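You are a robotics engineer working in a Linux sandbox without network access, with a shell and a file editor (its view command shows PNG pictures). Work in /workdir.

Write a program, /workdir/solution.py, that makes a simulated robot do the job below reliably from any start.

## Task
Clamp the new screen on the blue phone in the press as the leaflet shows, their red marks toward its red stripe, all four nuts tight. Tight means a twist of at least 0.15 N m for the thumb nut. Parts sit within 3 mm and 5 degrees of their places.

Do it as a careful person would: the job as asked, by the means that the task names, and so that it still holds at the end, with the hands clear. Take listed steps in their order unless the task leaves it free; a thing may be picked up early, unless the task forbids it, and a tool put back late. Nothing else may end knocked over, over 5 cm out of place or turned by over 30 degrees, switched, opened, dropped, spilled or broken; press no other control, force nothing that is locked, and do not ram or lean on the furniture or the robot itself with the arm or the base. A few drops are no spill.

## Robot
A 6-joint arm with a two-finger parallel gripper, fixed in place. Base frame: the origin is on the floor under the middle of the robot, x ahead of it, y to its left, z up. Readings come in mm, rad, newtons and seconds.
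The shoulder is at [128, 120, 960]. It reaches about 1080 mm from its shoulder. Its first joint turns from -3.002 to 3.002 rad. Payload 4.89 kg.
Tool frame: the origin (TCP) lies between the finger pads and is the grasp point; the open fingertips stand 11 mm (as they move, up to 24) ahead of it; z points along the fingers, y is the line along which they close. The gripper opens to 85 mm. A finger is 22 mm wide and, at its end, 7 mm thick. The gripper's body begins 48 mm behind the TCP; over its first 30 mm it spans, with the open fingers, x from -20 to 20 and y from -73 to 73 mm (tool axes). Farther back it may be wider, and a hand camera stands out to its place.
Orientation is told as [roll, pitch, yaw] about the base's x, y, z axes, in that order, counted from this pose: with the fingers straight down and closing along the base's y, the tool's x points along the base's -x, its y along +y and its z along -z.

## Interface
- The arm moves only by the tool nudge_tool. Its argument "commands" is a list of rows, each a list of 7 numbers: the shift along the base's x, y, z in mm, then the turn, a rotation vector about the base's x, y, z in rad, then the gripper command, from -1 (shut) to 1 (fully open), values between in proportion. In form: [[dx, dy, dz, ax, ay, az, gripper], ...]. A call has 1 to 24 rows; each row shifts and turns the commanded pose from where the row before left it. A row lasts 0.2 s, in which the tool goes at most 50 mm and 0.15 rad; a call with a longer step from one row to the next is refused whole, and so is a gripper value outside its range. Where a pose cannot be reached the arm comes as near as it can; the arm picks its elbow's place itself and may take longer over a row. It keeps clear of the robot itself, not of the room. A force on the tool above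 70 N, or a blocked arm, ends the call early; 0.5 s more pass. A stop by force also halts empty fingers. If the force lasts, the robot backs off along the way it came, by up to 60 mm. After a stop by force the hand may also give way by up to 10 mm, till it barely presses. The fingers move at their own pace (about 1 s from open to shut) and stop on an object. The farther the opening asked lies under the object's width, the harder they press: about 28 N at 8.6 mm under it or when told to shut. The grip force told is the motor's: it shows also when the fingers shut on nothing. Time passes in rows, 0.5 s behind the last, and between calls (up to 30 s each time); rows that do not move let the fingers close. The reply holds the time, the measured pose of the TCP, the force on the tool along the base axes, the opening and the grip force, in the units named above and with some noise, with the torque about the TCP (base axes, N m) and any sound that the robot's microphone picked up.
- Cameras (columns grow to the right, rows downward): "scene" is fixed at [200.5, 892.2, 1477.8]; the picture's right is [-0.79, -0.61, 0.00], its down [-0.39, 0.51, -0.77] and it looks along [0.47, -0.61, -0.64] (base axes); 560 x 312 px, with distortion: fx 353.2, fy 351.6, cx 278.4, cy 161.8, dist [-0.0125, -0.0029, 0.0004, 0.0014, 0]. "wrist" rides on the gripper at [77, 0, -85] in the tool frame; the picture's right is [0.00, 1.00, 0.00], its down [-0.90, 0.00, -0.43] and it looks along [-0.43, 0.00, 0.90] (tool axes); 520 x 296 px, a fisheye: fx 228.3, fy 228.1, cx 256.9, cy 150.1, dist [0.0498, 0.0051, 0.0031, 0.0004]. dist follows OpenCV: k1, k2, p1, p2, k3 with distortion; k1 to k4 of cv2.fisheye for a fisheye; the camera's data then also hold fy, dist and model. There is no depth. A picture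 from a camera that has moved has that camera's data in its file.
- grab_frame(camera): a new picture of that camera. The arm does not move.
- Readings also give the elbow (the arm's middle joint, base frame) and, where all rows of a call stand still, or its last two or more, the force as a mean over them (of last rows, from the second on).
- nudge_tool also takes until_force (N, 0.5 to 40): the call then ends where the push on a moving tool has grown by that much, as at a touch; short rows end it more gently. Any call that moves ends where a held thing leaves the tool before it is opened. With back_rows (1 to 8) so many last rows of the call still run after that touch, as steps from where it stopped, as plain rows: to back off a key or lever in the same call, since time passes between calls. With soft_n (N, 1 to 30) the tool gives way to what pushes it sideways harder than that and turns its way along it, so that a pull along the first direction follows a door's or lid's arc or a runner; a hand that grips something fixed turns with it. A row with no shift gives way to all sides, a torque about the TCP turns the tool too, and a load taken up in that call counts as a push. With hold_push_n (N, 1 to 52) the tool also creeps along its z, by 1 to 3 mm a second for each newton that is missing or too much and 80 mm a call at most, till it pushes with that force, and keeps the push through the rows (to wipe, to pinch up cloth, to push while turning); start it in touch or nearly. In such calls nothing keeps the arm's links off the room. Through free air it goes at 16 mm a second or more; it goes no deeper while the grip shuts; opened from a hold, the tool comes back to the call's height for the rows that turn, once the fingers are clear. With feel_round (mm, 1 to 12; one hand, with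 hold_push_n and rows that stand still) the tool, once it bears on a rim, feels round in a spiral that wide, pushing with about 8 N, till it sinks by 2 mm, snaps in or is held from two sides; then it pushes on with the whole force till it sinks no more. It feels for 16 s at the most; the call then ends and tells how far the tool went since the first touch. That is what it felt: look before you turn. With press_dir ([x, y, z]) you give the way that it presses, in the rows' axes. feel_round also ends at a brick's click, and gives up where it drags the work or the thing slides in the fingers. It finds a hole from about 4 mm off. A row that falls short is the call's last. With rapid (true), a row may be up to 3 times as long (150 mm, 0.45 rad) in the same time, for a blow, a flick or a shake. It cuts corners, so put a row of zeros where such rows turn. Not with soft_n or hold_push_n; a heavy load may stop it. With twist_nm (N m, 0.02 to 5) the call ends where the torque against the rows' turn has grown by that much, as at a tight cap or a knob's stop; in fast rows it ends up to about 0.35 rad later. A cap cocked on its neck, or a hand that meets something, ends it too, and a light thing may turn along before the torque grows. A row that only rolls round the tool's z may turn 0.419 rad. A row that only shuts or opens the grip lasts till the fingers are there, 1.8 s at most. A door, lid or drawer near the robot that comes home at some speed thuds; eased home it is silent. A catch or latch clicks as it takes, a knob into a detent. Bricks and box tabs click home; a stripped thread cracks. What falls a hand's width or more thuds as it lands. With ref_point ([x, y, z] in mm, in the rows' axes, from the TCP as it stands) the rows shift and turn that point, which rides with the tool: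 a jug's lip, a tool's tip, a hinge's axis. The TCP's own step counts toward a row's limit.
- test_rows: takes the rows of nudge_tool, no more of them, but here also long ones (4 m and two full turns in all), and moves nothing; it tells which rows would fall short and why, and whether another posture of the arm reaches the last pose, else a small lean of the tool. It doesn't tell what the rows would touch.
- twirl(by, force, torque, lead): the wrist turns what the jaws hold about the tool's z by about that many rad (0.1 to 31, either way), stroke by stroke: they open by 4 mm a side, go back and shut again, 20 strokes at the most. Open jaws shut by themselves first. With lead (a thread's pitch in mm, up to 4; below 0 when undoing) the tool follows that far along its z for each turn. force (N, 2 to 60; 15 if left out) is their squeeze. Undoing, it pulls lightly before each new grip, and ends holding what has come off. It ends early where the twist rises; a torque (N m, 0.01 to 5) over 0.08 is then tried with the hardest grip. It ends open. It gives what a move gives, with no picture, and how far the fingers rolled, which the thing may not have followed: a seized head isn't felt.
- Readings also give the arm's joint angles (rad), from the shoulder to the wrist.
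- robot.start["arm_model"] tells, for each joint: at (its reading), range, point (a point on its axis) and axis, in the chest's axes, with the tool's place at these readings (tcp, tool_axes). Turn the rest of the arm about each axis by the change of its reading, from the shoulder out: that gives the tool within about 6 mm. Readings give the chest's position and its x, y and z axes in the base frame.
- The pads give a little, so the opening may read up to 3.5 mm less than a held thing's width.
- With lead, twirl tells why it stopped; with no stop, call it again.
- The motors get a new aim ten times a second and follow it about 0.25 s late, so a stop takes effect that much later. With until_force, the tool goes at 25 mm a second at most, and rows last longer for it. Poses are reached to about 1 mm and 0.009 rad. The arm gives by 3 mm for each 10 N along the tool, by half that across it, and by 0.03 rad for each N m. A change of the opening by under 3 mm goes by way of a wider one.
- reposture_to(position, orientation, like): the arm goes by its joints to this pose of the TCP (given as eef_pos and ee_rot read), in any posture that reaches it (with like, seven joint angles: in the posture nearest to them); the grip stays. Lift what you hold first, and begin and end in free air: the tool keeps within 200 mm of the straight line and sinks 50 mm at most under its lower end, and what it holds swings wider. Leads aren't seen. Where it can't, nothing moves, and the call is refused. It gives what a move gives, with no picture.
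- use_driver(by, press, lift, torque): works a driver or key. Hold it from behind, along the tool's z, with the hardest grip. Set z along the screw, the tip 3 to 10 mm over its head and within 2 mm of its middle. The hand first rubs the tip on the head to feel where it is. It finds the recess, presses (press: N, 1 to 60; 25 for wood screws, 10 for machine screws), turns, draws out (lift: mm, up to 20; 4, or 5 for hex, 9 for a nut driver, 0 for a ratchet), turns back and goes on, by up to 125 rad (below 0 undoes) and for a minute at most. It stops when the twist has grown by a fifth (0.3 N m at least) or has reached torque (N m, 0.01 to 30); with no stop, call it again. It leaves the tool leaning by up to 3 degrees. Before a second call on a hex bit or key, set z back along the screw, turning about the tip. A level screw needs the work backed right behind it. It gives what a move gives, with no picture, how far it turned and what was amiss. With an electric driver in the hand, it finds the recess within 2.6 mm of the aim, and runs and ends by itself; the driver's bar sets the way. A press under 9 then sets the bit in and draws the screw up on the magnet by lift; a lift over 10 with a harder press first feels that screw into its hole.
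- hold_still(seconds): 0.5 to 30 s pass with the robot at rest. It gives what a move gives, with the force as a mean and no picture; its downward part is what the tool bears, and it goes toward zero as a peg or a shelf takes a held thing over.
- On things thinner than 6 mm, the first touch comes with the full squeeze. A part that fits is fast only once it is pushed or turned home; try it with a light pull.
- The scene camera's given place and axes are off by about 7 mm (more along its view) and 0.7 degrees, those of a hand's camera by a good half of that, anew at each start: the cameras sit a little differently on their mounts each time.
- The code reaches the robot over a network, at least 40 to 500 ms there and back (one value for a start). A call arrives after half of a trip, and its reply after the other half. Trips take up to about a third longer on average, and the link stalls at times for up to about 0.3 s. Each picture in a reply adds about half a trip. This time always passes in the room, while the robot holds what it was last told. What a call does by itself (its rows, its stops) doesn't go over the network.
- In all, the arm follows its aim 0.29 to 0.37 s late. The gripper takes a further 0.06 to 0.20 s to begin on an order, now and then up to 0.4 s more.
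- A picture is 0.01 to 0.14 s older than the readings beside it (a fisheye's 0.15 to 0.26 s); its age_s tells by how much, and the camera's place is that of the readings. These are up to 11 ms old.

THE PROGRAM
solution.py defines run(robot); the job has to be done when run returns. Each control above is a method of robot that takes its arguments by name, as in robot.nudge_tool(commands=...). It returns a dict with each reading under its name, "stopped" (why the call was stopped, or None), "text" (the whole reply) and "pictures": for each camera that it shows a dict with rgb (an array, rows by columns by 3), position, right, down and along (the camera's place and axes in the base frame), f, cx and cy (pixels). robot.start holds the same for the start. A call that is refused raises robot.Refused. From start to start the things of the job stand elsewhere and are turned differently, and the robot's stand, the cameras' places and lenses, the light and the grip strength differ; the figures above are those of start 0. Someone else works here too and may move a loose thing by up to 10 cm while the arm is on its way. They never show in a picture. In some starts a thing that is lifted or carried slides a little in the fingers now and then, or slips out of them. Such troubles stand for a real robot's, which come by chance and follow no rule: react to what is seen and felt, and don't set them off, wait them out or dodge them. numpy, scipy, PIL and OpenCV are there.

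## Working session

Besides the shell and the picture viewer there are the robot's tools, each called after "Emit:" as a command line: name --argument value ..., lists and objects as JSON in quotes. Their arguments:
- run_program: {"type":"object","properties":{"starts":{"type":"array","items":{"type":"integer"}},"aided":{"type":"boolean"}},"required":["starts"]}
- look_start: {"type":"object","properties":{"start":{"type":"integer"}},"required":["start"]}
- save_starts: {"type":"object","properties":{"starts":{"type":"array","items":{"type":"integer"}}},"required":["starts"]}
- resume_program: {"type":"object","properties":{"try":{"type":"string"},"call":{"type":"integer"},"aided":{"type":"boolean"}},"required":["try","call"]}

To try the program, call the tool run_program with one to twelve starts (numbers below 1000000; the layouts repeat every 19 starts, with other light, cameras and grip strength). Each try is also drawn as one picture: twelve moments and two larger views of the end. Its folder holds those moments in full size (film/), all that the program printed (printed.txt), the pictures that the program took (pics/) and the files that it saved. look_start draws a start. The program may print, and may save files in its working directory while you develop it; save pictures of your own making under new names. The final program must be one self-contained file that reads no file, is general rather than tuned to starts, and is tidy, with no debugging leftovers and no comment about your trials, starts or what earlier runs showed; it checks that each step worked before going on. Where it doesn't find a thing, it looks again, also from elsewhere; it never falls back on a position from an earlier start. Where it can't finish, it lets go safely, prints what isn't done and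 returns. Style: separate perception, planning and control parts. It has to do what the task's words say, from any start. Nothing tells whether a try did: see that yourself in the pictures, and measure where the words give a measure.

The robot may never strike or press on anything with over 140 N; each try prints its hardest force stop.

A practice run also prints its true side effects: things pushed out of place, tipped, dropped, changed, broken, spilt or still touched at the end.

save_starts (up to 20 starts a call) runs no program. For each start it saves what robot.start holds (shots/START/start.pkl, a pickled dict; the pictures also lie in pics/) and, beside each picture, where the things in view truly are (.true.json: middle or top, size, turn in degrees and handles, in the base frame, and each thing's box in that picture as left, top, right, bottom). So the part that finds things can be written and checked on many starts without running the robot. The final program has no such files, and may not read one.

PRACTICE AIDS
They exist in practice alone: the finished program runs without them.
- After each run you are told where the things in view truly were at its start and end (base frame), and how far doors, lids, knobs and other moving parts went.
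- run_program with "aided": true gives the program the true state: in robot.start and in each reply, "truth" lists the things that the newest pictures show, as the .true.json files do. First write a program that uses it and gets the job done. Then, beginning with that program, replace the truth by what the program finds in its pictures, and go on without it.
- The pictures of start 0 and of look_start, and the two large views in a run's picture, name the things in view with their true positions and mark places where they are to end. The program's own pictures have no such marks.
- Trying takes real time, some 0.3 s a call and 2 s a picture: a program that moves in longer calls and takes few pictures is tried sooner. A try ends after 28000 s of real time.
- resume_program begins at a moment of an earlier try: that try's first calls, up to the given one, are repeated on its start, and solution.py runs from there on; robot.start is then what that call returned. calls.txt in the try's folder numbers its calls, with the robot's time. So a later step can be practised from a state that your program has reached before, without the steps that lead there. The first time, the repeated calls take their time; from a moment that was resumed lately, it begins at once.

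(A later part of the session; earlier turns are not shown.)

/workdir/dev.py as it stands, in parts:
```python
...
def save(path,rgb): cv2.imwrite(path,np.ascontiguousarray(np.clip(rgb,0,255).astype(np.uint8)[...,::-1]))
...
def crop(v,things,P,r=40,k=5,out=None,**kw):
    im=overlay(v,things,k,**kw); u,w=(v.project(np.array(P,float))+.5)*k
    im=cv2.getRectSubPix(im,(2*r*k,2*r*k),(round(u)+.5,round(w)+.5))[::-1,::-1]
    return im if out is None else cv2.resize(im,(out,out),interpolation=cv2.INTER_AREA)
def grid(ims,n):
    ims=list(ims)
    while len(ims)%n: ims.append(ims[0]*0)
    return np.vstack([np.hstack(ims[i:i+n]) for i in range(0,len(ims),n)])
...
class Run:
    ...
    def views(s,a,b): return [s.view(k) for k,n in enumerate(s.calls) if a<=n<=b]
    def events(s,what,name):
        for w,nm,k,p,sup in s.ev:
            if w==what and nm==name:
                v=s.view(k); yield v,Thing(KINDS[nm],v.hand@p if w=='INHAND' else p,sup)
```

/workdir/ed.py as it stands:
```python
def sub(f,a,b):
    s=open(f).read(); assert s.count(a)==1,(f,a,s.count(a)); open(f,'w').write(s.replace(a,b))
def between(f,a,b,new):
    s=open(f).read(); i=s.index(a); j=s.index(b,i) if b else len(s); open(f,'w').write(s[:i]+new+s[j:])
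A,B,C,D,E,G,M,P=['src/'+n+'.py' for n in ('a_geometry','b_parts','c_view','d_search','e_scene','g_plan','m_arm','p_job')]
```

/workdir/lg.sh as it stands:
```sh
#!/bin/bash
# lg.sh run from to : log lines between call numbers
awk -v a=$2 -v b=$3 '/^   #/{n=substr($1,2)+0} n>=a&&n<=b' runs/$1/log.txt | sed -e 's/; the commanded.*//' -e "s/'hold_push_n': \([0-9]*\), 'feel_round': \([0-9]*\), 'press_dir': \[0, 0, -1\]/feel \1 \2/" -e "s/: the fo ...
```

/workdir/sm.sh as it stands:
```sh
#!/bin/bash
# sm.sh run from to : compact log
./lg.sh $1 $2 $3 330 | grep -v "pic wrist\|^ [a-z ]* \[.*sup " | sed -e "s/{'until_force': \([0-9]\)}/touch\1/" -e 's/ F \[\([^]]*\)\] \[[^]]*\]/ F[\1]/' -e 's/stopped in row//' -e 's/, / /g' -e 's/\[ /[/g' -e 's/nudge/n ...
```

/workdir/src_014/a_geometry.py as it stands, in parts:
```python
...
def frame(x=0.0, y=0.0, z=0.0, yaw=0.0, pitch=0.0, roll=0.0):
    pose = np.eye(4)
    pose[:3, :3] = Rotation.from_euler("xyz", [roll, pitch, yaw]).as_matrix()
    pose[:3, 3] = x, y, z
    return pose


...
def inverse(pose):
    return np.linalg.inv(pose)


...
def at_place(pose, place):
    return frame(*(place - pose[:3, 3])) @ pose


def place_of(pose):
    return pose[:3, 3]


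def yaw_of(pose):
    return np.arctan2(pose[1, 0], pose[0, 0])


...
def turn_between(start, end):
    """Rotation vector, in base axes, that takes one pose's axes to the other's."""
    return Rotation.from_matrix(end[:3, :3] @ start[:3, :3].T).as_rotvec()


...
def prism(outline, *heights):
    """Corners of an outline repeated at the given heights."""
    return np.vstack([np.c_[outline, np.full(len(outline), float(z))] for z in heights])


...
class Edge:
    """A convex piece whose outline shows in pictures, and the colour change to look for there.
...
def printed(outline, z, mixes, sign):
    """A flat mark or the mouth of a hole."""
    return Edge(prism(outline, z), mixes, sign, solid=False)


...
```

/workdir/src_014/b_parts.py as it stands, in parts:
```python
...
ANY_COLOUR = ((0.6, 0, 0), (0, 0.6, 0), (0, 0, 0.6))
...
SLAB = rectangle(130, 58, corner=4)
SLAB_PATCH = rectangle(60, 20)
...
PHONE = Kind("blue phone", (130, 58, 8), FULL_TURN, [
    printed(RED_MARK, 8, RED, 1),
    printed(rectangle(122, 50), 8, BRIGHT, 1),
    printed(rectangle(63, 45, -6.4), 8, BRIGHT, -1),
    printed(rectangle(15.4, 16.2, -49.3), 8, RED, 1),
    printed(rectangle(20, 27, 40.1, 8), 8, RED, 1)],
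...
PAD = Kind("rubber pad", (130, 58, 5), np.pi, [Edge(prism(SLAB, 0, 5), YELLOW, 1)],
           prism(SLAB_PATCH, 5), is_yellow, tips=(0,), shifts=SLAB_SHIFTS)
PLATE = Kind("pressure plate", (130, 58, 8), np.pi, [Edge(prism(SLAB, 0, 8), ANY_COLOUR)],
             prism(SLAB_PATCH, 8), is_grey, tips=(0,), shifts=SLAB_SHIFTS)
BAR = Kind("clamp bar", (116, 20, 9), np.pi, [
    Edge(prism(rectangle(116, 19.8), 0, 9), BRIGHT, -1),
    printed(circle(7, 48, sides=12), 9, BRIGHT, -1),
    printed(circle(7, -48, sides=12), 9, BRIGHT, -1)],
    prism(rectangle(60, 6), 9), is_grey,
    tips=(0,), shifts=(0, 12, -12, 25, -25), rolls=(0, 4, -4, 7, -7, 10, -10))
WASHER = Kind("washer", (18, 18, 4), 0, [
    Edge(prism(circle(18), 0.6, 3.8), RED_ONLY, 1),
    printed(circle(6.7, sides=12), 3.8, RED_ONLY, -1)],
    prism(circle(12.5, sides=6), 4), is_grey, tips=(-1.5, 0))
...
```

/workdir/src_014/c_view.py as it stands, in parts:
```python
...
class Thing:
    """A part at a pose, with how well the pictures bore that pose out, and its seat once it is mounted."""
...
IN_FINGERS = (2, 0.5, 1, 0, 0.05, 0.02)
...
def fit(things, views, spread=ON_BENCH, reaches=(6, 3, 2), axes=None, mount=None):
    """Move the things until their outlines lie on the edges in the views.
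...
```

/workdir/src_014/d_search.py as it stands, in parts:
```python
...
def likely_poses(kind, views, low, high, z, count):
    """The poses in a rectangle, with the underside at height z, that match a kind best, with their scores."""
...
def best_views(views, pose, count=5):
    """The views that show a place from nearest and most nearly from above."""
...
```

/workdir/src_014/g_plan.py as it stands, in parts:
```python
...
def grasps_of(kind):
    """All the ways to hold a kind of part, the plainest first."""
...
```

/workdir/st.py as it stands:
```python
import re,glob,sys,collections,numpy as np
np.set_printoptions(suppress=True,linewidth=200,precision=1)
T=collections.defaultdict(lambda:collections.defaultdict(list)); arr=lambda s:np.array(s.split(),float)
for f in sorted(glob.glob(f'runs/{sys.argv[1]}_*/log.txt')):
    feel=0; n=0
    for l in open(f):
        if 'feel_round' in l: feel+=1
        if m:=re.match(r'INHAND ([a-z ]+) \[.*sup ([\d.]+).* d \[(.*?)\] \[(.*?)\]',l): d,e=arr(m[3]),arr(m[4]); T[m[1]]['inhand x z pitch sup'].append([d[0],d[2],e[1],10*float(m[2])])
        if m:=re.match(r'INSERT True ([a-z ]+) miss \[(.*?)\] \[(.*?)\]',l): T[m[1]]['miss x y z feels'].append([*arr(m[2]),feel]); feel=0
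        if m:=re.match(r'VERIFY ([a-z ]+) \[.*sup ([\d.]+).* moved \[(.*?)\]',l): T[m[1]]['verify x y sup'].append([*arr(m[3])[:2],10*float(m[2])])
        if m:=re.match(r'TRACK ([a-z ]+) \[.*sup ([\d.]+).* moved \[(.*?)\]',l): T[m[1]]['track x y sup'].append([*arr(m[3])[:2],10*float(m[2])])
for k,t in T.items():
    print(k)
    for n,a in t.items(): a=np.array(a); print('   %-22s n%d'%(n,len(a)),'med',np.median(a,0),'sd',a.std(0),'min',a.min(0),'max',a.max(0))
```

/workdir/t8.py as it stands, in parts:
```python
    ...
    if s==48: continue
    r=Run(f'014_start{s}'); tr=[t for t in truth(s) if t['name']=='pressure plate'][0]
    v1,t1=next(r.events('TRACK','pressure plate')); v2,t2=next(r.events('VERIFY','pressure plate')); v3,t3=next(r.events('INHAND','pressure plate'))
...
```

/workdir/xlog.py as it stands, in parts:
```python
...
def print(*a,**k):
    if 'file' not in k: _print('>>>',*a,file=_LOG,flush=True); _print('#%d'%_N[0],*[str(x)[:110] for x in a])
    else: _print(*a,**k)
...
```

```bash
cd /workdir && ./sm.sh 014_start41 120 260 190 | grep -n "" | sed -n 1,10p; grep -n "rubber pad" runs/014_start41/log.txt | head; cat runs/014_start41/printed.txt
```

```text
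1: #120 n1 t 206.4 [567.7 351.8 770.3] [0.4 0.52 -18.11] F[-0.1 -0.31 0.06] gap 33.8 0.1 
2: #121 n1 t 207.4 [569.6 349.5 768.9] [-0.11 0 -18.62] F[-0.5 0.1 -1.0] gap 33.8 0.1 
3: #122 n1 t 208.5 [569.9 350.2 769.3] [-0.11 0 -18.11] F[0.0 0.5 0.0] gap 33.8 0.1 
4: #123 n1 t 209.5 [570.7 348.8 770.3] [-0.11 0 -18.11] F[-0.7 -0.5 -1.0] gap 33.8 0.1 
5: #124 n1 t 210.6 [570.7 348.8 766.9] [-0.11 0 -18.11] F[-0.4 -1.0 -1.1] gap 33.8 0.0 
6: #125 n1 t 212.0 [570.7 348.8 767.1] [-0.11 0 -18.56] F[0.0 0.04 -0.2] gap 25.9 35.2 
7: #126 n3 t 213.4 [570.5 348.9 783.4] [-0.11 0 -18.56] F[0.0 -0.5 0.0] gap 25.9 34.4 
8: #127 n12 t 217.0 [790.3 385.7 833.6] [0.11 -0.17 -0.11] F[0.3 0.1 -0.2] gap 25.9 34.7 
9: #128 n2 t 218.2 [789.3 384.9 802.5] [0.11 -0.11 -0.11] F[-0.6 0.3 -1.1] gap 25.9 34.6 
10:INHAND corner stop [-5.7 0 -27.6] rpy [-0.01 1.8 179.65] sup 0.95 seen 0.58 d [0.3 0 -0.83] [0.01 -1.8 -0.35]
42:MOUNT [-3.14124, -0.87551, -1.54868, -0.00158, 0.00326, -0.00183] ['press [717.37 355.68 751.98] rpy [0.   0.   0.01] sup 0.94 seen 1.00', 'rubber pad [769.04 499.16 753.35] rpy [  0.    0.  178.2] sup 1.00 seen 1.00', 'blue phone [615.4  503.84 752.56] rpy [ 0.    0.   -1.75] sup 0.98 seen 1.00']
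50:   rubber pad [769.13 499.11 753.43] rpy [  1.49  -0.28 178.32] sup 1.00 seen 1.00 
249:PLAN ('rubber pad [769.13 499.11 753.43] rpy [  1.49  -0.28 178.32] sup 1.00 seen 1.00', 'grasp', array([ 0.  ,  0.  , 19.51]), array([  0.,   0., 180.]), 'cost 0', 'seat', array([ 0.,  0., 10.]))
252:TRACK rubber pad [769.24 498.86 753.43] rpy [  1.49  -0.28 178.19] sup 1.00 seen 1.00 moved [ 0.11 -0.25  0.01] -0.1
261:>>> Looking again: the rubber pad isn't in the fingers
305:   rubber pad [769.21 493.05 751.98] rpy [  0.     0.   178.39] sup 1.00 seen 1.00 
306:PLAN ('rubber pad [769.21 493.05 751.98] rpy [  0.     0.   178.39] sup 1.00 seen 1.00', 'grasp', array([ 0.  ,  0.  , 19.51]), array([  0.,   0., 180.]), 'cost 0', 'seat', array([ 0.,  0., 10.]))
309:TRACK rubber pad [769.02 492.73 751.98] rpy [  0.     0.   178.42] sup 1.00 seen 1.00 moved [-0.19 -0.32  0.  ] 0.0
322:INHAND rubber pad [  0.47   0.   -19.9 ] rpy [ -0.     0.21 179.89] sup 1.00 seen 0.84 d [ 0.47  0.   -0.39] [ 0.   -0.21 -0.11]
334:INSERT True rubber pad miss [-0.82  0.11  0.13] [   0.92    1.01 -179.2 ]
#234 Looking again: the rubber pad isn't in the fingers
#729 The screen is clamped and all four nuts are tight.
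```

```bash
cd /workdir && ./sm.sh 014_start41 218 236 190; head -c 1500 runs/014_start41/calls.txt; ls runs/014_start41 | head -20
```

```text
 #218 n9 touch4 t 353.4 [716.6 355.3 779.5] [-0.29 -0.29 0 ] F[0.6 -0.4 0.5] gap 58.0 34.9 STOP  8 FORCE
 #219 n4 {feel 10 3} t 370.9 [717.9 356.0 778.9] [-0.57 -0.52 -0.46] F[-0.53 0.13 7.07] gap 58.0 34.8 {'the tool went since the first touch': [1.5 0.9 -0.4]}
INSERT True new screen miss [1.57 0.15 2.98] [-0.57 -0.4 -0.54]
 #220 n1 t 372.9 [717.9 355.9 779.0] [-0.57 -0.4 -0.46] F[-0.14 -0.1 0.15] gap 66.8 0.1 
 #221 n4 t 374.5 [718.4 355.6 795.1] [-0.57 -0.4 0 ] F[-0.2 -0.7 0.4] gap 66.8 0.1 
 #222 n2 t 375.8 [718.5 355.7 820.9] [-0.57 -0.52 0 ] F[0.3 -0.3 0.5] gap 66.8 0.0 
VERIFY new screen [718.4 356.44 759.98] rpy [0. 0 -0.39] sup 0.99 seen 1.00 moved [1.03 0.76 0 ] -0.4
PLAN ('rubber pad [769.13 499.11 753.43] rpy [1.49 -0.28 178.32] sup 1.00 seen 1.00' 'grasp' ([0.  0  19.51]) ([0. 0 180.]) 'cost 0' 'seat' ([0. 0 10.]))
 #225 n4 t 379.1 [769.4 497.3 817.5] [-1.43 0.4 -1.6 ] F[-0.2 0.3 0.4] gap 66.8 0.1 
TRACK rubber pad [769.24 498.86 753.43] rpy [1.49 -0.28 178.19] sup 1.00 seen 1.00 moved [0.11 -0.25 0.01] -0.1
 #228 n1 t 381.7 [769.4 496.9 800.8] [-1.32 0.4 -1.6 ] F[0.9 0.8 0.4] gap 66.8 0.0 
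 #229 n5 touch6 t 383.6 [768.9 498.3 776.3] [-1.32 0.4 -1.6 ] F[0.6 0.2 0.2] gap 66.8 0.1 
SETTLE [769.35 499.36 775.94] [-1.49 0.28 -1.81]
 #230 n1 t 384.6 [768.9 498.3 776.4] [-1.32 0.4 -1.6 ] F[0.01 0.12 -0.13] gap 66.8 0.0 
 #231 n1 t 385.7 [769.5 500.2 774.3] [-1.66 0.52 -2.12] F[-0.9 0.1 -0.9] gap 66.8 0.1 
 #232 n1 t 386.7 [769.3 499.4 776.2] [-1.38 0 -1.6 ] F[-0.2 -0.1 0.2] gap 66.8 0.0 
 #233 n1 t 387.8 [769.3 499.3 774.1] [-1.38 0 -1.6 ] F[0.0 -0.6 0.1] gap 66.8 0.2 
 #234 n1 t 389.4 [769.2 500.5 777.7] [-1.49 -0.17 -1.6 ] F[-0.31 1.55 4.98] gap 43.5 5.2 
>>> Looking again: the rubber pad isn't in the fingers
 #235 n6 t 390.8 [768.8 499.5 780.0] [-1.49 -0.11 -1.6 ] F[0.8 -0.3 0.0] gap 42.0 0.0 STOP  4: the held thing left the tool
 #236 n7 t 393.1 [607.4 397.0 942.1] [-0.17 -0.17 -0.11] F[-0.8 0.3 -0.1] gap 44.4 0.2 
1 1.0 s nudge_tool
2 1.2 s grab_frame
3 2.5 s hold_still
4 2.7 s grab_frame
5 5.2 s nudge_tool
6 6.4 s hold_still
7 6.6 s grab_frame
8 8.5 s nudge_tool
9 9.7 s hold_still
10 9.9 s grab_frame
11 12.5 s nudge_tool
12 13.7 s hold_still
13 13.9 s grab_frame
14 19.8 s nudge_tool
15 21.0 s hold_still
16 21.2 s grab_frame
17 23.0 s nudge_tool
18 24.2 s hold_still
19 24.4 s grab_frame
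20 26.4 s nudge_tool
21 27.6 s hold_still
22 27.8 s grab_frame
23 29.6 s nudge_tool
24 30.8 s hold_still
25 31.0 s grab_frame
26 33.0 s nudge_tool
27 34.2 s hold_still
28 34.4 s grab_frame
29 36.2 s nudge_tool
30 37.4 s hold_still
31 37.6 s grab_frame
32 39.4 s nudge_tool
33 40.6 s hold_still
34 40.8 s grab_frame
35 42.8 s nudge_tool
36 44.0 s hold_still
37 44.2 s grab_frame
38 48.1 s nudge_tool
39 49.4 s hold_still
40 49.5 s grab_frame
41 51.3 s nudge_tool
42 52.6 s hold_still
43 52.9 s grab_frame
44 56.6 s nudge_tool
45 57.9 s hold_still
46 58.1 s grab_frame
47 60.8 s nudge_tool
48 62.0 s hold_still
49 62.2 s grab_frame
50 63.9 s nudge_tool
51 65.2 s hold_still
52 65.3 s grab_frame
53 69.1 s nudge_tool
54 70.3 s hold_still
55 70.5 s grab_frame
56 72.3 s nudge_tool
57 73.5 s hold_still
58 73.7 s grab_frame
59 76.5 s nudge_tool
60 77.7 s hold_still
61 77.9 s grab_frame
62 113.7 s nudge_tool
63 114.9 s hold_still
64 115.0 s grab_frame
65 116.2 s nudge_tool
66 118.1 s nudge_tool
67 119.2 s nudge_tool
68 120.2 s nudge_tool
69 121.2 s nudge_tool
70 122.2 s nudge_tool
71 123.2 s nudge_tool
72 124.7 s nudge_tcalls.txt
film
film.png
log.txt
pics
printed.txt
solution.py
```

```bash
cd /workdir && grep -H "Looking\|Stopped" runs/01[134]_*/printed.txt | cut -c1-150
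```

```text
runs/011_start38/printed.txt:#212 Looking again: the new screen isn't in the fingers
runs/011_start38/printed.txt:#228 Stopped: the hand is off its aim
runs/013_start38/printed.txt:#126 Looking again: the corner stop isn't where it was
runs/013_start38/printed.txt:#372 Looking again: the clamp bar isn't in the fingers
runs/013_start38/printed.txt:#419 Looking again: the clamp bar isn't in the fingers
runs/013_start38/printed.txt:#460 Looking again: stopped in row 5: the force on the tool changed by as much as was asked; the commanded pose now
runs/013_start38/printed.txt:#496 Looking again: no clamp bar can be taken
runs/013_start38/printed.txt:#532 Looking again: no clamp bar can be taken
runs/013_start38/printed.txt:#573 Looking again: stopped in row 5: the force on the tool changed by as much as was asked; the commanded pose now
runs/013_start38/printed.txt:#609 Looking again: no clamp bar can be taken
runs/013_start38/printed.txt:#645 Looking again: no clamp bar can be taken
runs/013_start38/printed.txt:#686 Looking again: stopped in row 5: the force on the tool changed by as much as was asked; the commanded pose now
runs/013_start38/printed.txt:#722 Looking again: no clamp bar can be taken
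runs/013_start38/printed.txt:#758 Stopped: a clamp bar couldn't be mounted
runs/013_start39/printed.txt:#150 Looking again: the corner stop isn't where it was
runs/013_start39/printed.txt:#1221 Stopped: a thumb nut couldn't be mounted
runs/013_start40/printed.txt:#64 Looking again: the corner stop isn't where it was
runs/013_start40/printed.txt:#180 Looking again: stopped in row 3: the force on the tool passed its limit at 101 N (the readings are from after 
runs/013_start40/printed.txt:#216 Stopped: row 1 steps farther than a row can; nothing moved
runs/014_start41/printed.txt:#234 Looking again: the rubber pad isn't in the fingers
runs/014_start42/printed.txt:#128 Looking again: the corner stop isn't in the fingers
runs/014_start42/printed.txt:#238 Looking again: the blue phone isn't in the fingers
runs/014_start42/printed.txt:#499 Looking again: the washer doesn't show in its seat
runs/014_start43/printed.txt:#272 Looking again: the pressure plate doesn't show in its seat
runs/014_start43/printed.txt:#313 Looking again: stopped in row 5: the force on the tool changed by as much as was asked; the commanded pose now
runs/014_start43/printed.txt:#547 Looking again: the thumb nut isn't in the fingers
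runs/014_start44/printed.txt:#236 Looking again: the pressure plate isn't in the fingers
runs/014_start45/printed.txt:#236 Looking again: the rubber pad isn't in the fingers
runs/014_start45/printed.txt:#310 Looking again: the clamp bar isn't in the fingers
runs/014_start46/printed.txt:#257 Looking again: the pressure plate doesn't show in its seat
runs/014_start48/printed.txt:#171 Looking again: the blue phone isn't in the fingers
runs/014_start48/printed.txt:#207 Looking again: no blue phone can be taken
runs/014_start48/printed.txt:#243 Looking again: no blue phone can be taken
runs/014_start48/printed.txt:#279 Looking again: no blue phone can be taken
runs/014_start48/printed.txt:#315 Looking again: no blue phone can be taken
runs/014_start48/printed.txt:#351 Looking again: no blue phone can be taken
runs/014_start48/printed.txt:#387 Looking again: no blue phone can be taken
runs/014_start48/printed.txt:#423 Looking again: no blue phone can be taken
runs/014_start48/printed.txt:#459 Stopped: a blue phone couldn't be mounted
runs/014_start49/printed.txt:#385 Looking again: the washer doesn't show in its seat
runs/014_start49/printed.txt:#482 Looking again: the washer isn't in the fingers
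runs/014_start49/printed.txt:#484 Stopped: stopped in row 1: the held thing left the tool; the commanded pose is now the measured one
```

```bash
cd /workdir && for a in "42 124 129" "42 234 239" "43 543 548" "44 232 237" "45 306 311" "48 167 172"; do set -- $a; echo "== $1"; ./sm.sh 014_start$1 $2 $3 170; done
```

```text
== 42
 #124 n1 t 209.6 [630.4 143.5 769.9] [-0.11 0.17 114.82] F[-0.14 0.18 0.07] gap 33.9 0.1 
 #125 n1 t 210.6 [630.3 143.3 766.7] [-0.11 0.17 114.82] F[-0.2 0.0 -0.4] gap 33.9 0.1 
 #126 n1 t 212.1 [630.2 143.3 766.6] [-0.11 0.17 114.82] F[-0.22 0.12 0.01] gap 26.1 30.4 
 #127 n3 t 213.6 [630.6 143.9 782.3] [-0.11 0.17 114.82] F[-0.1 -0.4 -0.9] gap 26.1 30.8 
 #128 n17 t 218.2 [839.5 226.1 827.0] [-0.11 0.11 -0.11] F[0.4 0.3 -0.6] gap 12.2 0.0 
>>> Looking again: the corner stop isn't in the fingers
 #129 n1 t 219.1 [839.5 225.9 827.0] [0. 0.11 0 ] F[0.3 -0.1 0.3] gap 12.2 0.1 STOP  1: the held thing left the tool
== 42
 #234 n1 t 384.3 [675.3 399.3 774.6] [-0.17 -0.11 -1.2 ] F[0.5 0.2 0.2] gap 66.4 0.0 
 #235 n1 t 385.4 [675.4 399.3 772.3] [-0.17 0 -1.2 ] F[-0.1 -0.2 -0.5] gap 66.4 0.1 
 #236 n1 t 386.8 [675.3 399.3 771.7] [0.29 -0.11 -1.2 ] F[-0.41 0.06 -0.05] gap 58.2 31.5 
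 #237 n3 t 388.3 [675.8 399.1 787.9] [0.29 -0.11 -1.2 ] F[-0.3 -0.2 -0.6] gap 58.2 30.8 
 #238 n9 t 390.6 [727.6 318.3 827.0] [-0.11 -0.11 -0.69] F[0.9 -1.4 -0.4] gap 44.4 0.0 STOP  7: the held thing left the tool
>>> Looking again: the blue phone isn't in the fingers
 #239 n1 t 391.6 [726.6 320.1 832.1] [0. -0.11 -0.69] F[-0.2 -0.3 0.0] gap 44.4 0.0 
== 43
 #543 n1 t 898.8 [606.6 322.1 772.1] [0. -0.29 -0.17] F[0.1 -0.3 -0.6] gap 34.4 0.1 
 #544 n1 t 899.8 [607.4 322.0 771.1] [-0.29 0.11 -0.17] F[-0.5 -0.2 0.5] gap 34.4 0.0 
 #545 n1 t 900.8 [607.6 321.6 767.9] [-0.29 0.11 -0.17] F[0.0 -0.6 0.4] gap 34.4 0.0 
 #546 n1 t 902.2 [607.6 321.7 767.9] [-0.29 0.11 -0.17] F[-0.22 0.11 0.05] gap 25.5 26.5 
 #547 n3 t 903.6 [608.5 321.4 784.0] [-0.29 0.11 -0.17] F[-0.2 -0.1 0.2] gap 12.3 0.1 
>>> Looking again: the thumb nut isn't in the fingers
 #548 n5 t 904.5 [608.4 321.3 784.0] [-0.29 0.11 -0.17] F[0.1 0.6 -0.4] gap 12.3 0.0 STOP  1: the held thing left the tool
== 44
 #232 n1 t 323.0 [828.3 636.2 775.0] [0.11 -30.88 -0.17] F[0.4 -0.2 -0.4] gap 66.3 0.0 
 #233 n1 t 324.4 [828.3 636.2 775.3] [0.11 -31. 0.29] F[-0.46 -0.06 0.23] gap 57.6 31.3 
 #234 n3 t 325.8 [827.8 636.5 790.3] [0.06 -30.88 0.29] F[-0.5 0.1 -1.6] gap 57.6 31.3 
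INSERT False pressure plate miss [74.78 231.35 0.66] [0.05 0.12 0.31]
ASIDE [670.06 544.26 774.61]
 #235 n3 t 329.9 [784.9 636.0 790.0] [-0.11 -30.77 0.11] F[0.5 0.1 -1.4] gap 57.6 30.5 
 #236 n8 t 332.0 [708.6 574.9 793.8] [0.17 -31.11 0.06] F[0.2 0.6 0.9] gap 44.4 0.0 STOP  8: the held thing left the tool
>>> Looking again: the pressure plate isn't in the fingers
 #237 n3 t 333.4 [708.8 575.5 809.7] [0.17 -31.11 0.06] F[0.7 0.7 -0.2] gap 44.4 0.0 
== 45
 #306 n1 t 573.4 [726.0 87.1 766.5] [0. 0.23 -85.49] F[-0.7 0.3 0.0] gap 28.5 0.1 
 #307 n1 t 574.7 [726.2 87.1 767.5] [-0.23 -0.17 -85.49] F[-1.0 -0.5 -0.1] gap 28.5 0.0 
 #308 n1 t 576.0 [726.2 87.0 764.2] [-0.23 -0.17 -85.49] F[0.4 0.3 -0.5] gap 28.5 0.1 
 #309 n1 t 577.7 [726.2 87.0 764.5] [-0.23 -0.17 -85.49] F[-0.05 0.18 0.18] gap 20.0 32.3 
 #310 n3 t 579.4 [726.0 87.3 779.9] [-0.23 -0.17 -85.49] F[0.0 -0.4 0.1] gap 6.7 0.1 
>>> Looking again: the clamp bar isn't in the fingers
 #311 n6 t 580.5 [726.0 87.3 780.0] [-0.23 -0.17 -85.49] F[0.2 0.0 -0.6] gap 6.7 0.1 STOP  1: the held thing left the tool
== 48
 #167 n1 t 309.2 [611.2 449.9 774.3] [0.11 -0.17 -0.8 ] F[-0.5 0.5 0.1] gap 66.0 0.1 
 #168 n1 t 310.6 [610.5 451.0 771.4] [0.11 -0.17 -0.8 ] F[-0.3 0.7 -0.1] gap 66.0 0.1 
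 #169 n1 t 312.4 [610.7 450.9 771.6] [-0.29 0 -0.52] F[0.31 -0.24 0.09] gap 57.9 22.5 
 #170 n3 t 314.2 [610.6 450.8 786.9] [-0.23 -0.11 -0.52] F[0.7 0.1 -0.9] gap 57.9 21.7 
 #171 n10 t 317.1 [690.9 342.7 829.6] [-0.17 -0.11 0.06] F[-0.3 -0.5 1.0] gap 44.5 0.1 STOP  10: the held thing left the tool
>>> Looking again: the blue phone isn't in the fingers
 #172 n1 t 318.5 [688.7 345.0 834.5] [-0.17 0 0.06] F[0.3 0.1 0.2] gap 44.5 0.0 
```

```bash
cd /workdir && python3 st.py 014; grep -h "INHAND washer\|INSERT.*washer\|VERIFY.*washer" runs/014_start4[2-6]/log.txt | cut -c1-150 | sed 's/  */ /g' | head -70
```

```text
corner stop
   track x y sup          n49 med [ 0.1  0.3 10. ] sd [0.4 0.3 0.3] min [-1.  -0.4  8.6] max [ 0.9  0.9 10. ]
   inhand x z pitch sup   n48 med [ 0.4 -0.6 -0.9  9.7] sd [0.9 0.4 1.3 0.4] min [-1.3 -1.7 -2.9  8.4] max [ 3.7  0.3  6.  10. ]
   miss x y z feels       n48 med [ 0.   0.1 -0.3  0. ] sd [0.7 0.7 0.6 0.5] min [-1.5 -1.2 -1.9  0. ] max [1.7 1.6 2.1 1. ]
   verify x y sup         n48 med [ 0.2  0.1 10. ] sd [0.3 0.3 0.3] min [-0.3 -0.5  8.7] max [ 0.8  1.  10. ]
blue phone
   track x y sup          n13 med [ 0.1  0.1 10. ] sd [0.2 0.1 0. ] min [-0.2  0.   9.9] max [ 0.4  0.4 10. ]
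   inhand x z pitch sup   n11 med [-0.3  0.5  0.1 10. ] sd [0.6 0.5 0.2 0.1] min [-1.4 -0.5 -0.2  9.6] max [ 0.6  1.2  0.5 10. ]
   miss x y z feels       n11 med [-0.4 -0.1  0.9  0. ] sd [0.7 0.6 0.3 0.5] min [-1.6 -1.   0.2  0. ] max [0.9 1.4 1.7 1. ]
   verify x y sup         n11 med [ 0.2 -0.2 10. ] sd [0.7 0.5 0. ] min [-0.9 -0.9 10. ] max [ 1.2  0.9 10. ]
new screen
   track x y sup          n11 med [0.3 0.1 9.4] sd [0.2 0.1 0.3] min [-0.  -0.1  9.1] max [ 0.7  0.4 10. ]
   inhand x z pitch sup   n11 med [ 0.2 -0.  -0.1  9.3] sd [0.5 0.3 0.2 0.5] min [-0.9 -0.5 -0.2  8.3] max [1.  0.6 0.5 9.9]
   miss x y z feels       n11 med [1.  0.2 2.5 1. ] sd [0.8 0.7 0.4 0.3] min [-0.9 -0.5  2.1  0. ] max [2.2 2.1 3.3 1. ]
   verify x y sup         n11 med [0.8 0.7 9.7] sd [0.5 0.6 0.2] min [-0.3 -0.3  9.3] max [1.1 1.3 9.9]
rubber pad
   track x y sup          n12 med [ 0.1 -0.4 10. ] sd [0.2 0.3 0. ] min [-0.2 -0.7 10. ] max [ 0.4  0.2 10. ]
   inhand x z pitch sup   n11 med [ 0.3 -0.7 -0.4 10. ] sd [0.4 0.6 0.2 0.3] min [-0.5 -2.2 -0.6  8.9] max [ 1.  -0.1 -0.1 10. ]
   miss x y z feels       n10 med [ 0.8  0.1 -0.3  1. ] sd [0.8 0.9 0.4 0.4] min [-0.8 -1.  -1.1  0. ] max [1.7 1.9 0.1 1. ]
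   verify x y sup         n10 med [0.8 0.4 9.8] sd [0.5 0.8 0.3] min [-0.4 -0.7  9.3] max [ 1.3  1.3 10. ]
pressure plate
   track x y sup          n12 med [ 1.1 -0.2  8.8] sd [1.1 0.3 0.9] min [-0.5 -0.7  7.8] max [ 3.5  0.3 10. ]
   inhand x z pitch sup   n11 med [-0.3  0.3  0.1  9.1] sd [1.5 0.8 0.6 0.4] min [-3.6 -1.2 -0.4  8.2] max [1.6 1.6 1.6 9.6]
   miss x y z feels       n11 med [0.2 0.  0.5 0. ] sd [0.8 1.2 0.7 0.4] min [-1.7 -3.1 -0.1  0. ] max [1.3 0.6 2.4 1. ]
   verify x y sup         n11 med [ 0.3 -0.3  9.7] sd [1.3 0.8 1. ] min [-1.5 -1.7  6.9] max [2.8 0.9 9.9]
clamp bar
   track x y sup          n24 med [-0.2  0.   9. ] sd [0.3 0.4 0.9] min [-0.5 -0.6  6.9] max [0.7 0.8 9.9]
   inhand x z pitch sup   n22 med [-0.6  0.2  0.7  8.8] sd [0.7 0.6 0.3 0.4] min [-2.3 -1.4  0.3  7.7] max [1.  1.  1.4 9.4]
   miss x y z feels       n22 med [ 0.1 -0.   1.7  0. ] sd [0.4 0.5 0.5 0.4] min [-0.7 -1.   0.6  0. ] max [0.7 1.7 2.4 1. ]
   verify x y sup         n22 med [ 0.1 -0.4  7.7] sd [0.5 0.8 0.2] min [-0.9 -1.3  7.3] max [0.8 1.4 8.2]
washer
   track x y sup          n46 med [0.1 0.2 9.2] sd [0.2 0.1 0.4] min [-0.3 -0.3  8.2] max [ 0.6  0.4 10. ]
   inhand x z pitch sup   n45 med [ 0.1 -0.2 -0.8  8.3] sd [1.2 1.8 4.4 0.7] min [-1.9 -4.3 -9.3  6.8] max [3.3 0.4 9.9 9.2]
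   miss x y z feels       n45 med [0.4 0.1 1.5 0. ] sd [1.2 0.6 1.7 0.5] min [-2.8 -1.4 -3.3  0. ] max [2.9 1.7 3.3 1. ]
   verify x y sup         n44 med [ 0.2 -0.   7.6] sd [0.7 0.5 0.8] min [-0.5 -0.8  6.1] max [ 2.6  0.9 10. ]
thumb nut
   track x y sup          n44 med [-0.   0.1  8.7] sd [0.2 0.2 0.5] min [-0.4 -0.2  7.5] max [ 0.3  0.4 10. ]
   inhand x z pitch sup   n40 med [-0.   0.1  0.1 10. ] sd [0.6 0.3 0.7 0.3] min [-1.3 -0.7 -1.7  8.6] max [ 1.5  0.9  0.9 10. ]
   miss x y z feels       n40 med [0.1 0.3 4.8 1. ] sd [0.4 0.6 0.4 0. ] min [-0.6 -0.9  3.8  1. ] max [1.2 1.3 5.4 1. ]
   verify x y sup         n40 med [-0.2 -0.4  9.3] sd [0.2 0.3 0.4] min [-0.6 -0.9  8.2] max [ 0.3  0.6 10. ]
INHAND washer [ -0.01 0. -22.69] rpy [ 0. -1.09 0. ] sup 0.73 seen 0.68 d [-0.01 0. -0.13] [ 0. -1.09 0. ]
INSERT True washer miss [-0.33 -0.01 1.81] [-0.17 0.11 0.03]
VERIFY washer [738.63 208.25 784.01] rpy [ 0. 0. -0.03] sup 0.74 seen 1.00 moved [ 0.48 0.81 -0. ] 0.0
INHAND washer [ -1.4 0. -22.74] rpy [ 0. -0.1 -0. ] sup 0.88 seen 0.63 d [-1.4 0. -0.17] [ 0. -0.1 -0. ]
INSERT True washer miss [ 0.31 -0.07 1.46] [-0.17 -0.1 -0.26]
VERIFY washer [798.49 303.87 784.01] rpy [ 0. 0. -0.03] sup 0.76 seen 1.00 moved [ 0.3 0.46 -0. ] 0.0
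INHAND washer [ -0.06 0. -22.18] rpy [ 0. 2.73 -0. ] sup 0.83 seen 0.63 d [-0.06 0. 0.39] [ 0. 2.73 -0. ]
INSERT True washer miss [ 1.01 -0.38 1.03] [1.03 0.83 2.77]
VERIFY FAILED washer [798.14 207.41 784.01] rpy [ 0. 0. -0.03] sup 0.00 seen 0.00
INHAND washer [ 0.87 0. -26.3 ] rpy [ 0. -9.31 -0. ] sup 0.84 seen 0.66 d [ 0.87 0. -3.74] [ 0. -9.31 -0. ]
INSERT True washer miss [ 0.05 -0.11 -0.41] [ 0.23 -0.2 0.11]
VERIFY washer [798.21 208.04 784.01] rpy [ 0. 0. -0.03] sup 0.76 seen 1.00 moved [ 0.06 0.63 -0. ] 0.0
INHAND washer [ -1.92 0. -22.73] rpy [ 1.78 -3.08 -30.05] sup 0.84 seen 0.66 d [-1.92 0. -0.16] [-0. -3.55 0. ]
INSERT True washer miss [-0.45 -0.39 1.82] [ -0.21 -0.32 -29.72]
VERIFY washer [738.27 302.87 784.01] rpy [ 0. 0. -0.03] sup 0.82 seen 1.00 moved [ 0.08 -0.57 -0. ] 0.0
INHAND washer [ 0.21 0. -22.63] rpy [-0. -1.04 -0. ] sup 0.80 seen 0.66 d [ 0.21 0. -0.07] [-0. -1.04 -0. ]
INSERT True washer miss [0.05 0.51 2.3 ] [ 0.23 -0.07 -0.24]
VERIFY washer [637.51 501.98 783.67] rpy [0. 0. 0.01] sup 0.87 seen 1.00 moved [-0.06 -0.51 -0. ] 0.0
INHAND washer [ 1.59 0. -26.47] rpy [ 0. 9.95 -0. ] sup 0.83 seen 0.63 d [ 1.59 0. -3.91] [ 0. 9.95 -0. ]
INSERT True washer miss [ 1.92 0.27 -0.05] [ 0.11 -0.13 0.01]
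VERIFY washer [639.96 406.69 783.67] rpy [0. 0. 0.01] sup 0.61 seen 1.00 moved [ 2.38 0.2 -0. ] 0.0
INHAND washer [ -0.58 0. -22.78] rpy [-0. -0.46 -0. ] sup 0.79 seen 0.63 d [-0.58 0. -0.22] [-0. -0.46 -0. ]
INSERT True washer miss [-0.37 0.27 1.85] [ 0.17 0.06 -0.13]
VERIFY washer [697.57 406.5 783.67] rpy [0. 0. 0.01] sup 0.76 seen 1.00 moved [-0.02 -0. -0. ] 0.0
INHAND washer [ -0.32 0. -22.57] rpy [-0. -0.81 0. ] sup 0.84 seen 0.66 d [-0.32 0. -0.01] [-0. -0.81 0. ]
INSERT True washer miss [0.09 0.41 2.06] [ 0. -0.01 -0.24]
VERIFY washer [698.2 502.46 783.67] rpy [0. 0. 0.01] sup 0.79 seen 1.00 moved [ 0.63 -0.04 -0. ] 0.0
INHAND washer [ -0.06 0. -22.72] rpy [ 0. -0.32 -0. ] sup 0.88 seen 0.63 d [-0.06 0. -0.16] [ 0. -0.32 -0. ]
INSERT True washer miss [-0.43 0.06 1.26] [0.29 0.02 0.11]
VERIFY washer [799.08 453.75 784.22] rpy [0. 0. 0.01] sup 0.82 seen 1.00 moved [0.04 0.49 0. ] 0.0
INHAND washer [ -0.2 0. -22.63] rpy [ 0. -0.34 -0. ] sup 0.88 seen 0.66 d [-0.2 0. -0.07] [ 0. -0.34 -0. ]
INSERT True washer miss [ 0.89 -0.15 1.45] [ 0. -0.45 0.11]
VERIFY washer [739.39 357.19 784.22] rpy [0. 0. 0.01] sup 0.82 seen 1.00 moved [ 0.34 -0.06 0. ] 0.0
INHAND washer [ 0.09 0. -22.64] rpy [-0. -0.06 -0. ] sup 0.92 seen 0.63 d [ 0.09 0. -0.08] [-0. -0.06 -0. ]
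INSERT True washer miss [-0.36 -0.24 1.54] [ 0.29 0.22 -0.01]
VERIFY washer [738.85 453.41 784.22] rpy [0. 0. 0.01] sup 0.82 seen 1.00 moved [-0.18 0.16 0. ] 0.0
INHAND washer [ 2.21 0. -26.48] rpy [ 0. -2.39 0. ] sup 0.88 seen 0.63 d [ 2.21 0. -3.92] [ 0. -2.39 0. ]
INSERT True washer miss [ 2.25 -0.23 -2.84] [ 0.69 -1.08 0.37]
VERIFY washer [798.64 358.06 784.22] rpy [0. 0. 0.01] sup 0.68 seen 1.00 moved [-0.41 0.8 0. ] 0.0
INHAND washer [ 2.49 0. -26.48] rpy [ 0. -2.16 -0. ] sup 0.88 seen 0.63 d [ 2.49 0. -3.91] [ 0. -2.16 -0. ]
INSERT True washer miss [ 2.74 0.9 -3.29] [ 0.57 -1.13 -1.58]
VERIFY washer [698.36 257.31 784.48] rpy [0. 0. 0.01] sup 0.82 seen 1.00 moved [-0.12 0.7 -0. ] 0.0
INHAND washer [ 1.16 0. -26.4 ] rpy [-0. 8.14 -0. ] sup 0.85 seen 0.68 d [ 1.16 0. -3.83] [-0. 8.14 -0. ]
INSERT True washer miss [ 1.53 0.07 -1.14] [-0.23 -0.05 -0.33]
VERIFY washer [638.57 257.32 784.48] rpy [0. 0. 0.01] sup 0.66 seen 1.00 moved [ 0.09 0.73 -0. ] 0.0
INHAND washer [ -0.26 0. -22.45] rpy [ 0. -0.61 -0. ] sup 0.79 seen 0.63 d [-0.26 0. 0.11] [ 0. -0.61 -0. ]
INSERT True washer miss [-0.07 -0.2 1.48] [-0.23 0.31 -0.18]
VERIFY washer [698.31 352.05 784.48] rpy [0. 0. 0.01] sup 0.87 seen 1.00 moved [-0.15 -0.56 -0. ] 0.0
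INHAND washer [ -0.26 0. -22.55] rpy [-0. -0.66 0. ] sup 0.79 seen 0.63 d [-0.26 0. 0.02] [-0. -0.66 0. ]
INSERT True washer miss [ 0.31 -0.14 1.48] [-0.11 0.03 0.16]
VERIFY washer [639.27 352.29 784.48] rpy [0. 0. 0.01] sup 0.87 seen 1.00 moved [ 0.82 -0.3 -0. ] 0.0
INHAND washer [ -0.29 0. -22.32] rpy [-0. 3.2 -0. ] sup 0.88 seen 0.63 d [-0.29 0. 0.25] [-0. 3.2 -0. ]
INSERT True washer miss [1.76 0.18 0.8 ] [1.78 1.31 2.91]
VERIFY washer [788.98 256.71 783.89] rpy [0. 0. 0.05] sup 0.76 seen 1.00 moved [ 0.53 0.07 -0. ] 0.0
INHAND washer [ -0.42 0. -22.69] rpy [ 0. -0.23 -0. ] sup 0.83 seen 0.63 d [-0.42 0. -0.13] [ 0. -0.23 -0. ]
INSERT True washer miss [0.26 0.06 1.82] [ 0.11 -0.06 -0.22]
VERIFY washer [848.87 256.34 783.89] rpy [0. 0. 0.05] sup 0.74 seen 1.00 moved [ 0.41 -0.34 -0. ] 0.0
INHAND washer [ -0.14 0. -22.93] rpy [ 0. -5.66 0. ] sup 0.83 seen 0.63 d [-0.14 0. -0.36] [ 0. -5.66 0. ]
INSERT True washer miss [0.4 0.66 2.4 ] [ 0. -0.16 0.12]
VERIFY washer [788.73 352.11 783.89] rpy [0. 0. 0.05] sup 0.82 seen 1.00 moved [ 0.36 -0.52 -0. ] 0.0
INHAND washer [ 2.01 0. -26.9 ] rpy [ 3.42 -5.91 -30.18] sup 0.92 seen 0.63 d [ 2.01 0. -4.34] [ 0. -6.82 -0. ]
INSERT True washer miss [ 1.35 0.36 -1.55] [ 0.13 -0.46 -30.15]
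VERIFY washer [847.9 352.85 783.89] rpy [0. 0. 0.05] sup 0.87 seen 1.00 moved [-0.46 0.16 -0. ] 0.0
```

```bash
cd /workdir && export OMP_NUM_THREADS=1 OPENBLAS_NUM_THREADS=1 && cat > t10.py <<'E'
from dev import *
ih=grasps_of(WASHER)[0].in_hand
ims=[];rows=[]
for s in range(41,53):
    R=Run(f'014_start{s}')
    for v,t in R.events('INHAND','washer'):
        kind=replace(WASHER,edges=[replace(e,sign=0) for e in WASHER.edges])
        out=[]
        for slide,sag,swing in itertools.product((0,4,-4),(0,-4),(0,.12,-.12)):
            th=Thing(kind,v.hand@at_place(frame(pitch=swing)@ih,place_of(ih)+[slide,0,sag])); fit([th],[v],IN_FINGERS,(4,2),axes=v.hand)
            d=inverse(v.hand)@th.pose; out.append((th.support,*(place_of(d)-place_of(ih))[[0,2]],np.degrees(turn_between(ih,d)[1]),th))
        b=max(out,key=lambda o:o[0])
        if b[0]>out[0][0]+.06 and len(ims)<24:
            print(s,np.array(out[0][:4]),np.array(b[:4]))
            ims+= [crop(v,[out[0][4]],place_of(t.pose),28,5),crop(v,[b[4]],place_of(t.pose),28,5)]
save('v/a.png',grid(ims,6))
E
python3 t10.py
```

```text
41 [ 0.67 -0.82 -0.   -1.38] [ 0.88 -1.21  0.32  3.54]
41 [ 0.62 -0.63 -0.   -0.91] [ 0.71  2.57 -4.09 -7.65]
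41 [ 0.62 -0.24 -0.16 -0.47] [ 0.75  0.28 -0.25 -6.23]
41 [ 0.71  0.54  0.3  -1.01] [ 0.8   3.5  -3.65 -2.96]
42 [ 0.62 -0.57 -0.12  0.36] [ 0.79  0.98 -4.14  2.02]
42 [ 0.79 -1.97 -0.33 -0.56] [ 0.92 -2.87  0.56  4.3 ]
42 [ 0.67 -0.62 -0.04 -0.91] [ 0.79  0.46 -4.13 10.17]
42 [ 0.67 -1.29 -0.66  1.43] [ 0.92  0.09 -3.95 -9.  ]
42 [ 0.58 -0.54 -0.36  1.96] [ 0.84 -0.49 -3.56  2.21]
44 [ 0.75 -0.22 -0.9   7.17] [ 0.83  2.63 -4.88  4.71]
44 [ 0.72 -1.4  -0.47  2.03] [ 0.83 -1.52 -0.7  -4.99]
45 [ 0.75 -0.81 -0.25 -1.05] [ 0.88 -2.48 -0.08  9.62]
```

View /workdir/v/a.png

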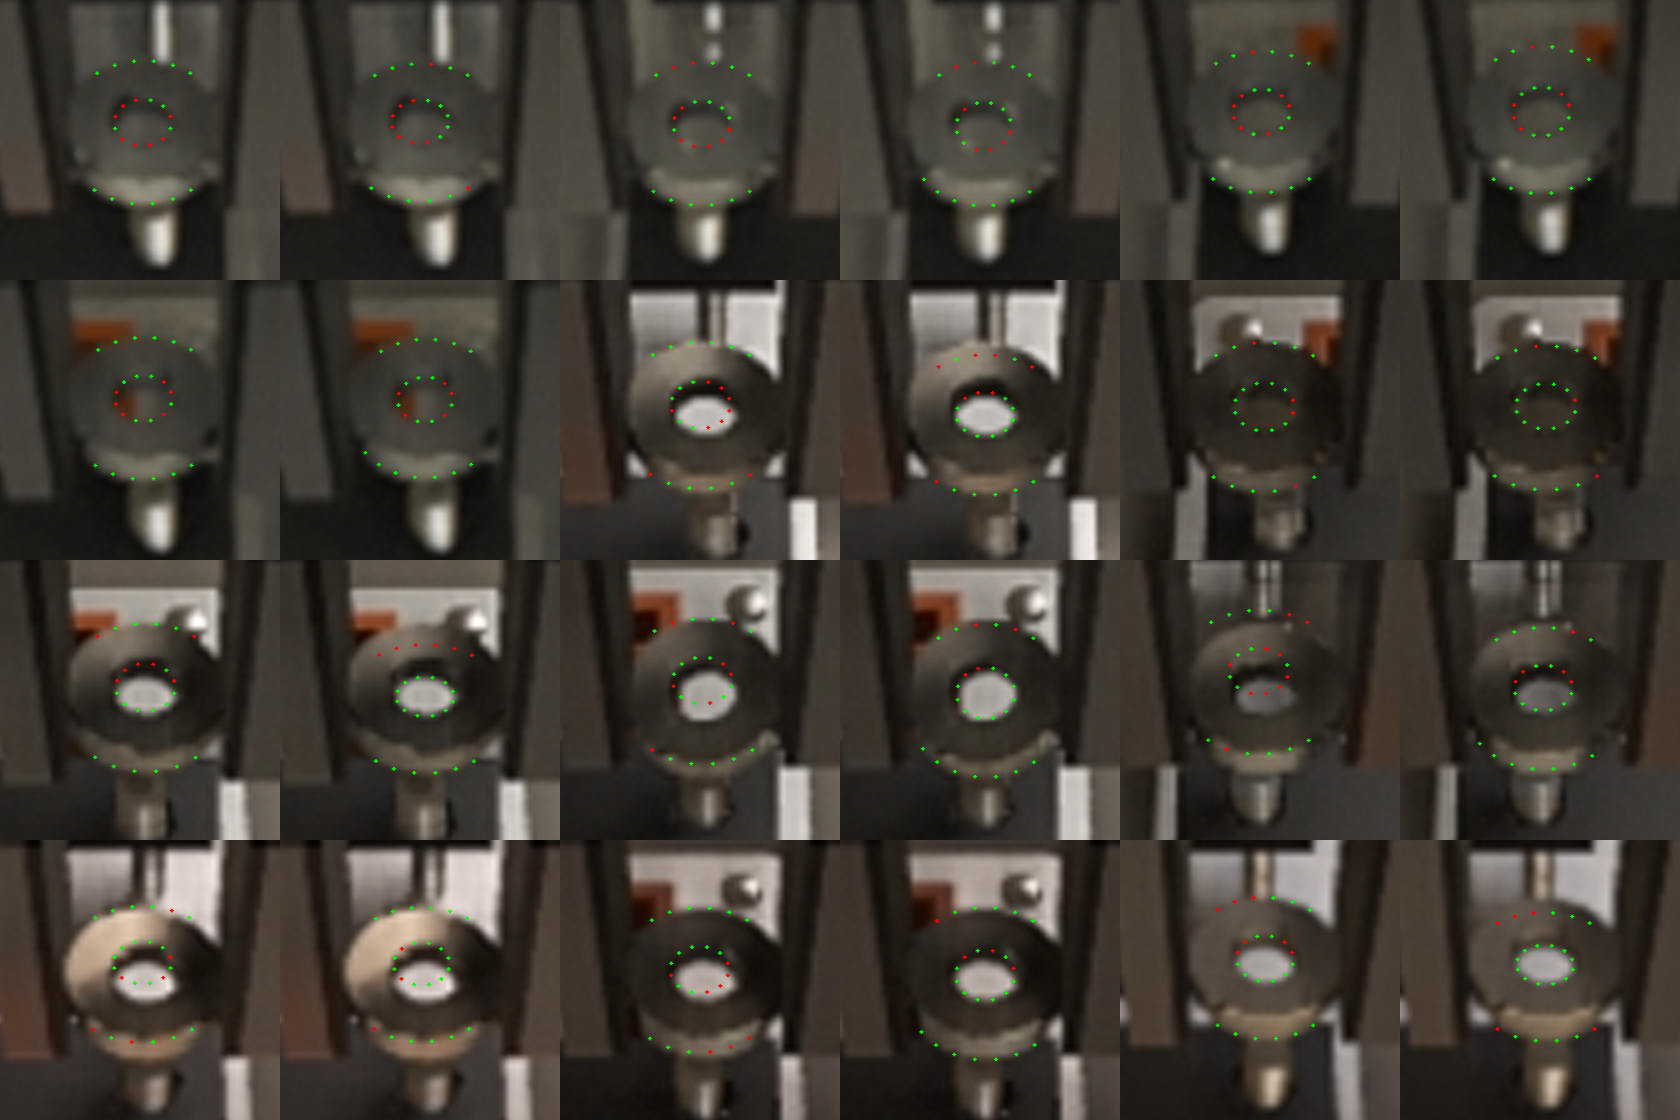

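```bash
cd /workdir && export OMP_NUM_THREADS=1 OPENBLAS_NUM_THREADS=1 && cat > t10.py <<'E'
from dev import *
ih=grasps_of(WASHER)[0].in_hand
data=[(s,v) for s in range(41,53) for v,t in Run(f'014_start{s}').events('INHAND','washer')]
for name,kind,sags,swings,spread in [('outer all',replace(WASHER,edges=[replace(WASHER.edges[0],sign=0)]),(0,-4),(0,.12,-.12),IN_FINGERS),
   ('outer slide',replace(WASHER,edges=[replace(WASHER.edges[0],sign=0)]),(0,),(0,),IN_FINGERS),
   ('outer slide any',replace(WASHER,edges=[replace(WASHER.edges[0],sign=0,mixes=ANY_COLOUR)]),(0,),(0,),IN_FINGERS),
   ('outer any all',replace(WASHER,edges=[replace(WASHER.edges[0],sign=0,mixes=ANY_COLOUR)]),(0,-1.3),(0,.12,-.12),IN_FINGERS)]:
  rows=[]
  for s,v in data:
        out=[]
        for slide,sag,swing in itertools.product((0,4,-4),sags,swings):
            th=Thing(kind,v.hand@at_place(frame(pitch=swing)@ih,place_of(ih)+[slide,0,sag])); fit([th],[v],spread,(4,2),axes=v.hand)
            d=inverse(v.hand)@th.pose; out.append((th.support-(.06 if out else 0),*(place_of(d)-place_of(ih))[[0,2]],np.degrees(turn_between(ih,d)[1])))
            if out[0][0]>.85: break
        rows.append(max(out,key=lambda o:o[0]))
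  a=np.array(rows); print(name,len(a),'med',np.median(a,0),'sd',a.std(0),a.min(0),a.max(0))
E
python3 t10.py
```

```text
outer all 45 med [ 0.92 -0.66 -0.09 -0.84] sd [0.08 1.29 1.33 4.05] [ 0.77 -1.96 -4.14 -8.81] [1.   3.97 0.41 8.91]
outer slide 45 med [ 0.92 -0.82 -0.01 -0.61] sd [0.11 1.01 0.23 1.43] [ 0.44 -3.01 -0.86 -3.74] [1.   3.35 0.56 6.62]
outer slide any 45 med [ 0.92 -0.8  -0.05 -0.56] sd [0.09 0.87 0.25 1.73] [ 0.67 -2.95 -0.91 -2.57] [1.   2.68 0.43 6.78]
outer any all 45 med [ 0.92 -0.67 -0.11 -0.64] sd [0.07 0.99 0.53 3.72] [ 0.71 -2.95 -1.97 -7.11] [ 1.    2.72  0.43 10.18]
```

```bash
cd /workdir && export OMP_NUM_THREADS=1 OPENBLAS_NUM_THREADS=1 && python3 - <<'E'
from ed import *
sub(B,'''prism(SLAB_PATCH, 5), is_yellow, tips=(0,), shifts''','''prism(SLAB_PATCH, 5), is_yellow, tips=(-2, 0), shifts''')
sub(B,'''[Edge(prism(SLAB, 0, 8), ANY_COLOUR)],''','''[printed(SLAB, 7.7, ANY_COLOUR, 0)],''')
E
cat > t11.py <<'E'
from dev import *
import time
ims=[]
for run,a,b,kind,P in (('014_start48',174,207,PHONE,(685,390,753)),('013_start38',421,456,BAR,(781,303,752))):
    R=Run(run); V=R.views(a,b); print(len(V))
    for z in (740,748,756,764):
        t=time.time(); r=likely_poses(kind,V,R.press[:2,3]-(280,350),R.press[:2,3]+(280,350),z,4)
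        print(z,'%.1fs'%(time.time()-t),[('%.2f'%s,place_of(p)[:2].round(),round(np.degrees(yaw_of(p)))) for s,p in r])
    for v in best_views(V,frame(*P),4): ims.append(crop(v,[],P,70,3))
save('v/a.png',grid(ims,4))
E
python3 t11.py | sed 's/array//g'
```

```text
11
740 1.7s [('0.46', ([687., 393.]), -9), ('0.24', ([646., 304.]), -89), ('0.23', ([646., 362.]), 88), ('0.22', ([739., 613.]), 84)]
748 1.5s [('0.63', ([687., 390.]), -9), ('0.25', ([736., 607.]), 84), ('0.25', ([646., 304.]), -89), ('0.25', ([646., 359.]), 88)]
756 1.4s [('0.50', ([684., 388.]), -9), ('0.24', ([759., 445.]), 0), ('0.23', ([733., 601.]), 84), ('0.22', ([765., 538.]), 180)]
764 1.6s [('0.32', ([681., 388.]), -9), ('0.21', ([730., 596.]), 88), ('0.19', ([756., 445.]), 0), ('0.18', ([762., 535.]), 180)]
11
740 1.5s [('0.50', ([786., 307.]), 38), ('0.47', ([773., 297.]), 46), ('0.46', ([757., 281.]), 46), ('0.44', ([626., 423.]), 92)]
748 1.4s [('0.51', ([755., 284.]), 46), ('0.48', ([783., 310.]), 38), ('0.45', ([770., 299.]), 46), ('0.41', ([848., 557.]), 88)]
756 1.5s [('0.44', ([773., 307.]), 42), ('0.39', ([868., 240.]), 88), ('0.39', ([842., 542.]), 88), ('0.38', ([855., 472.]), 99)]
764 0.9s [('0.36', ([840., 565.]), 92), ('0.36', ([690., 408.]), 92), ('0.36', ([845., 261.]), 92), ('0.35', ([837., 490.]), 84)]
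```

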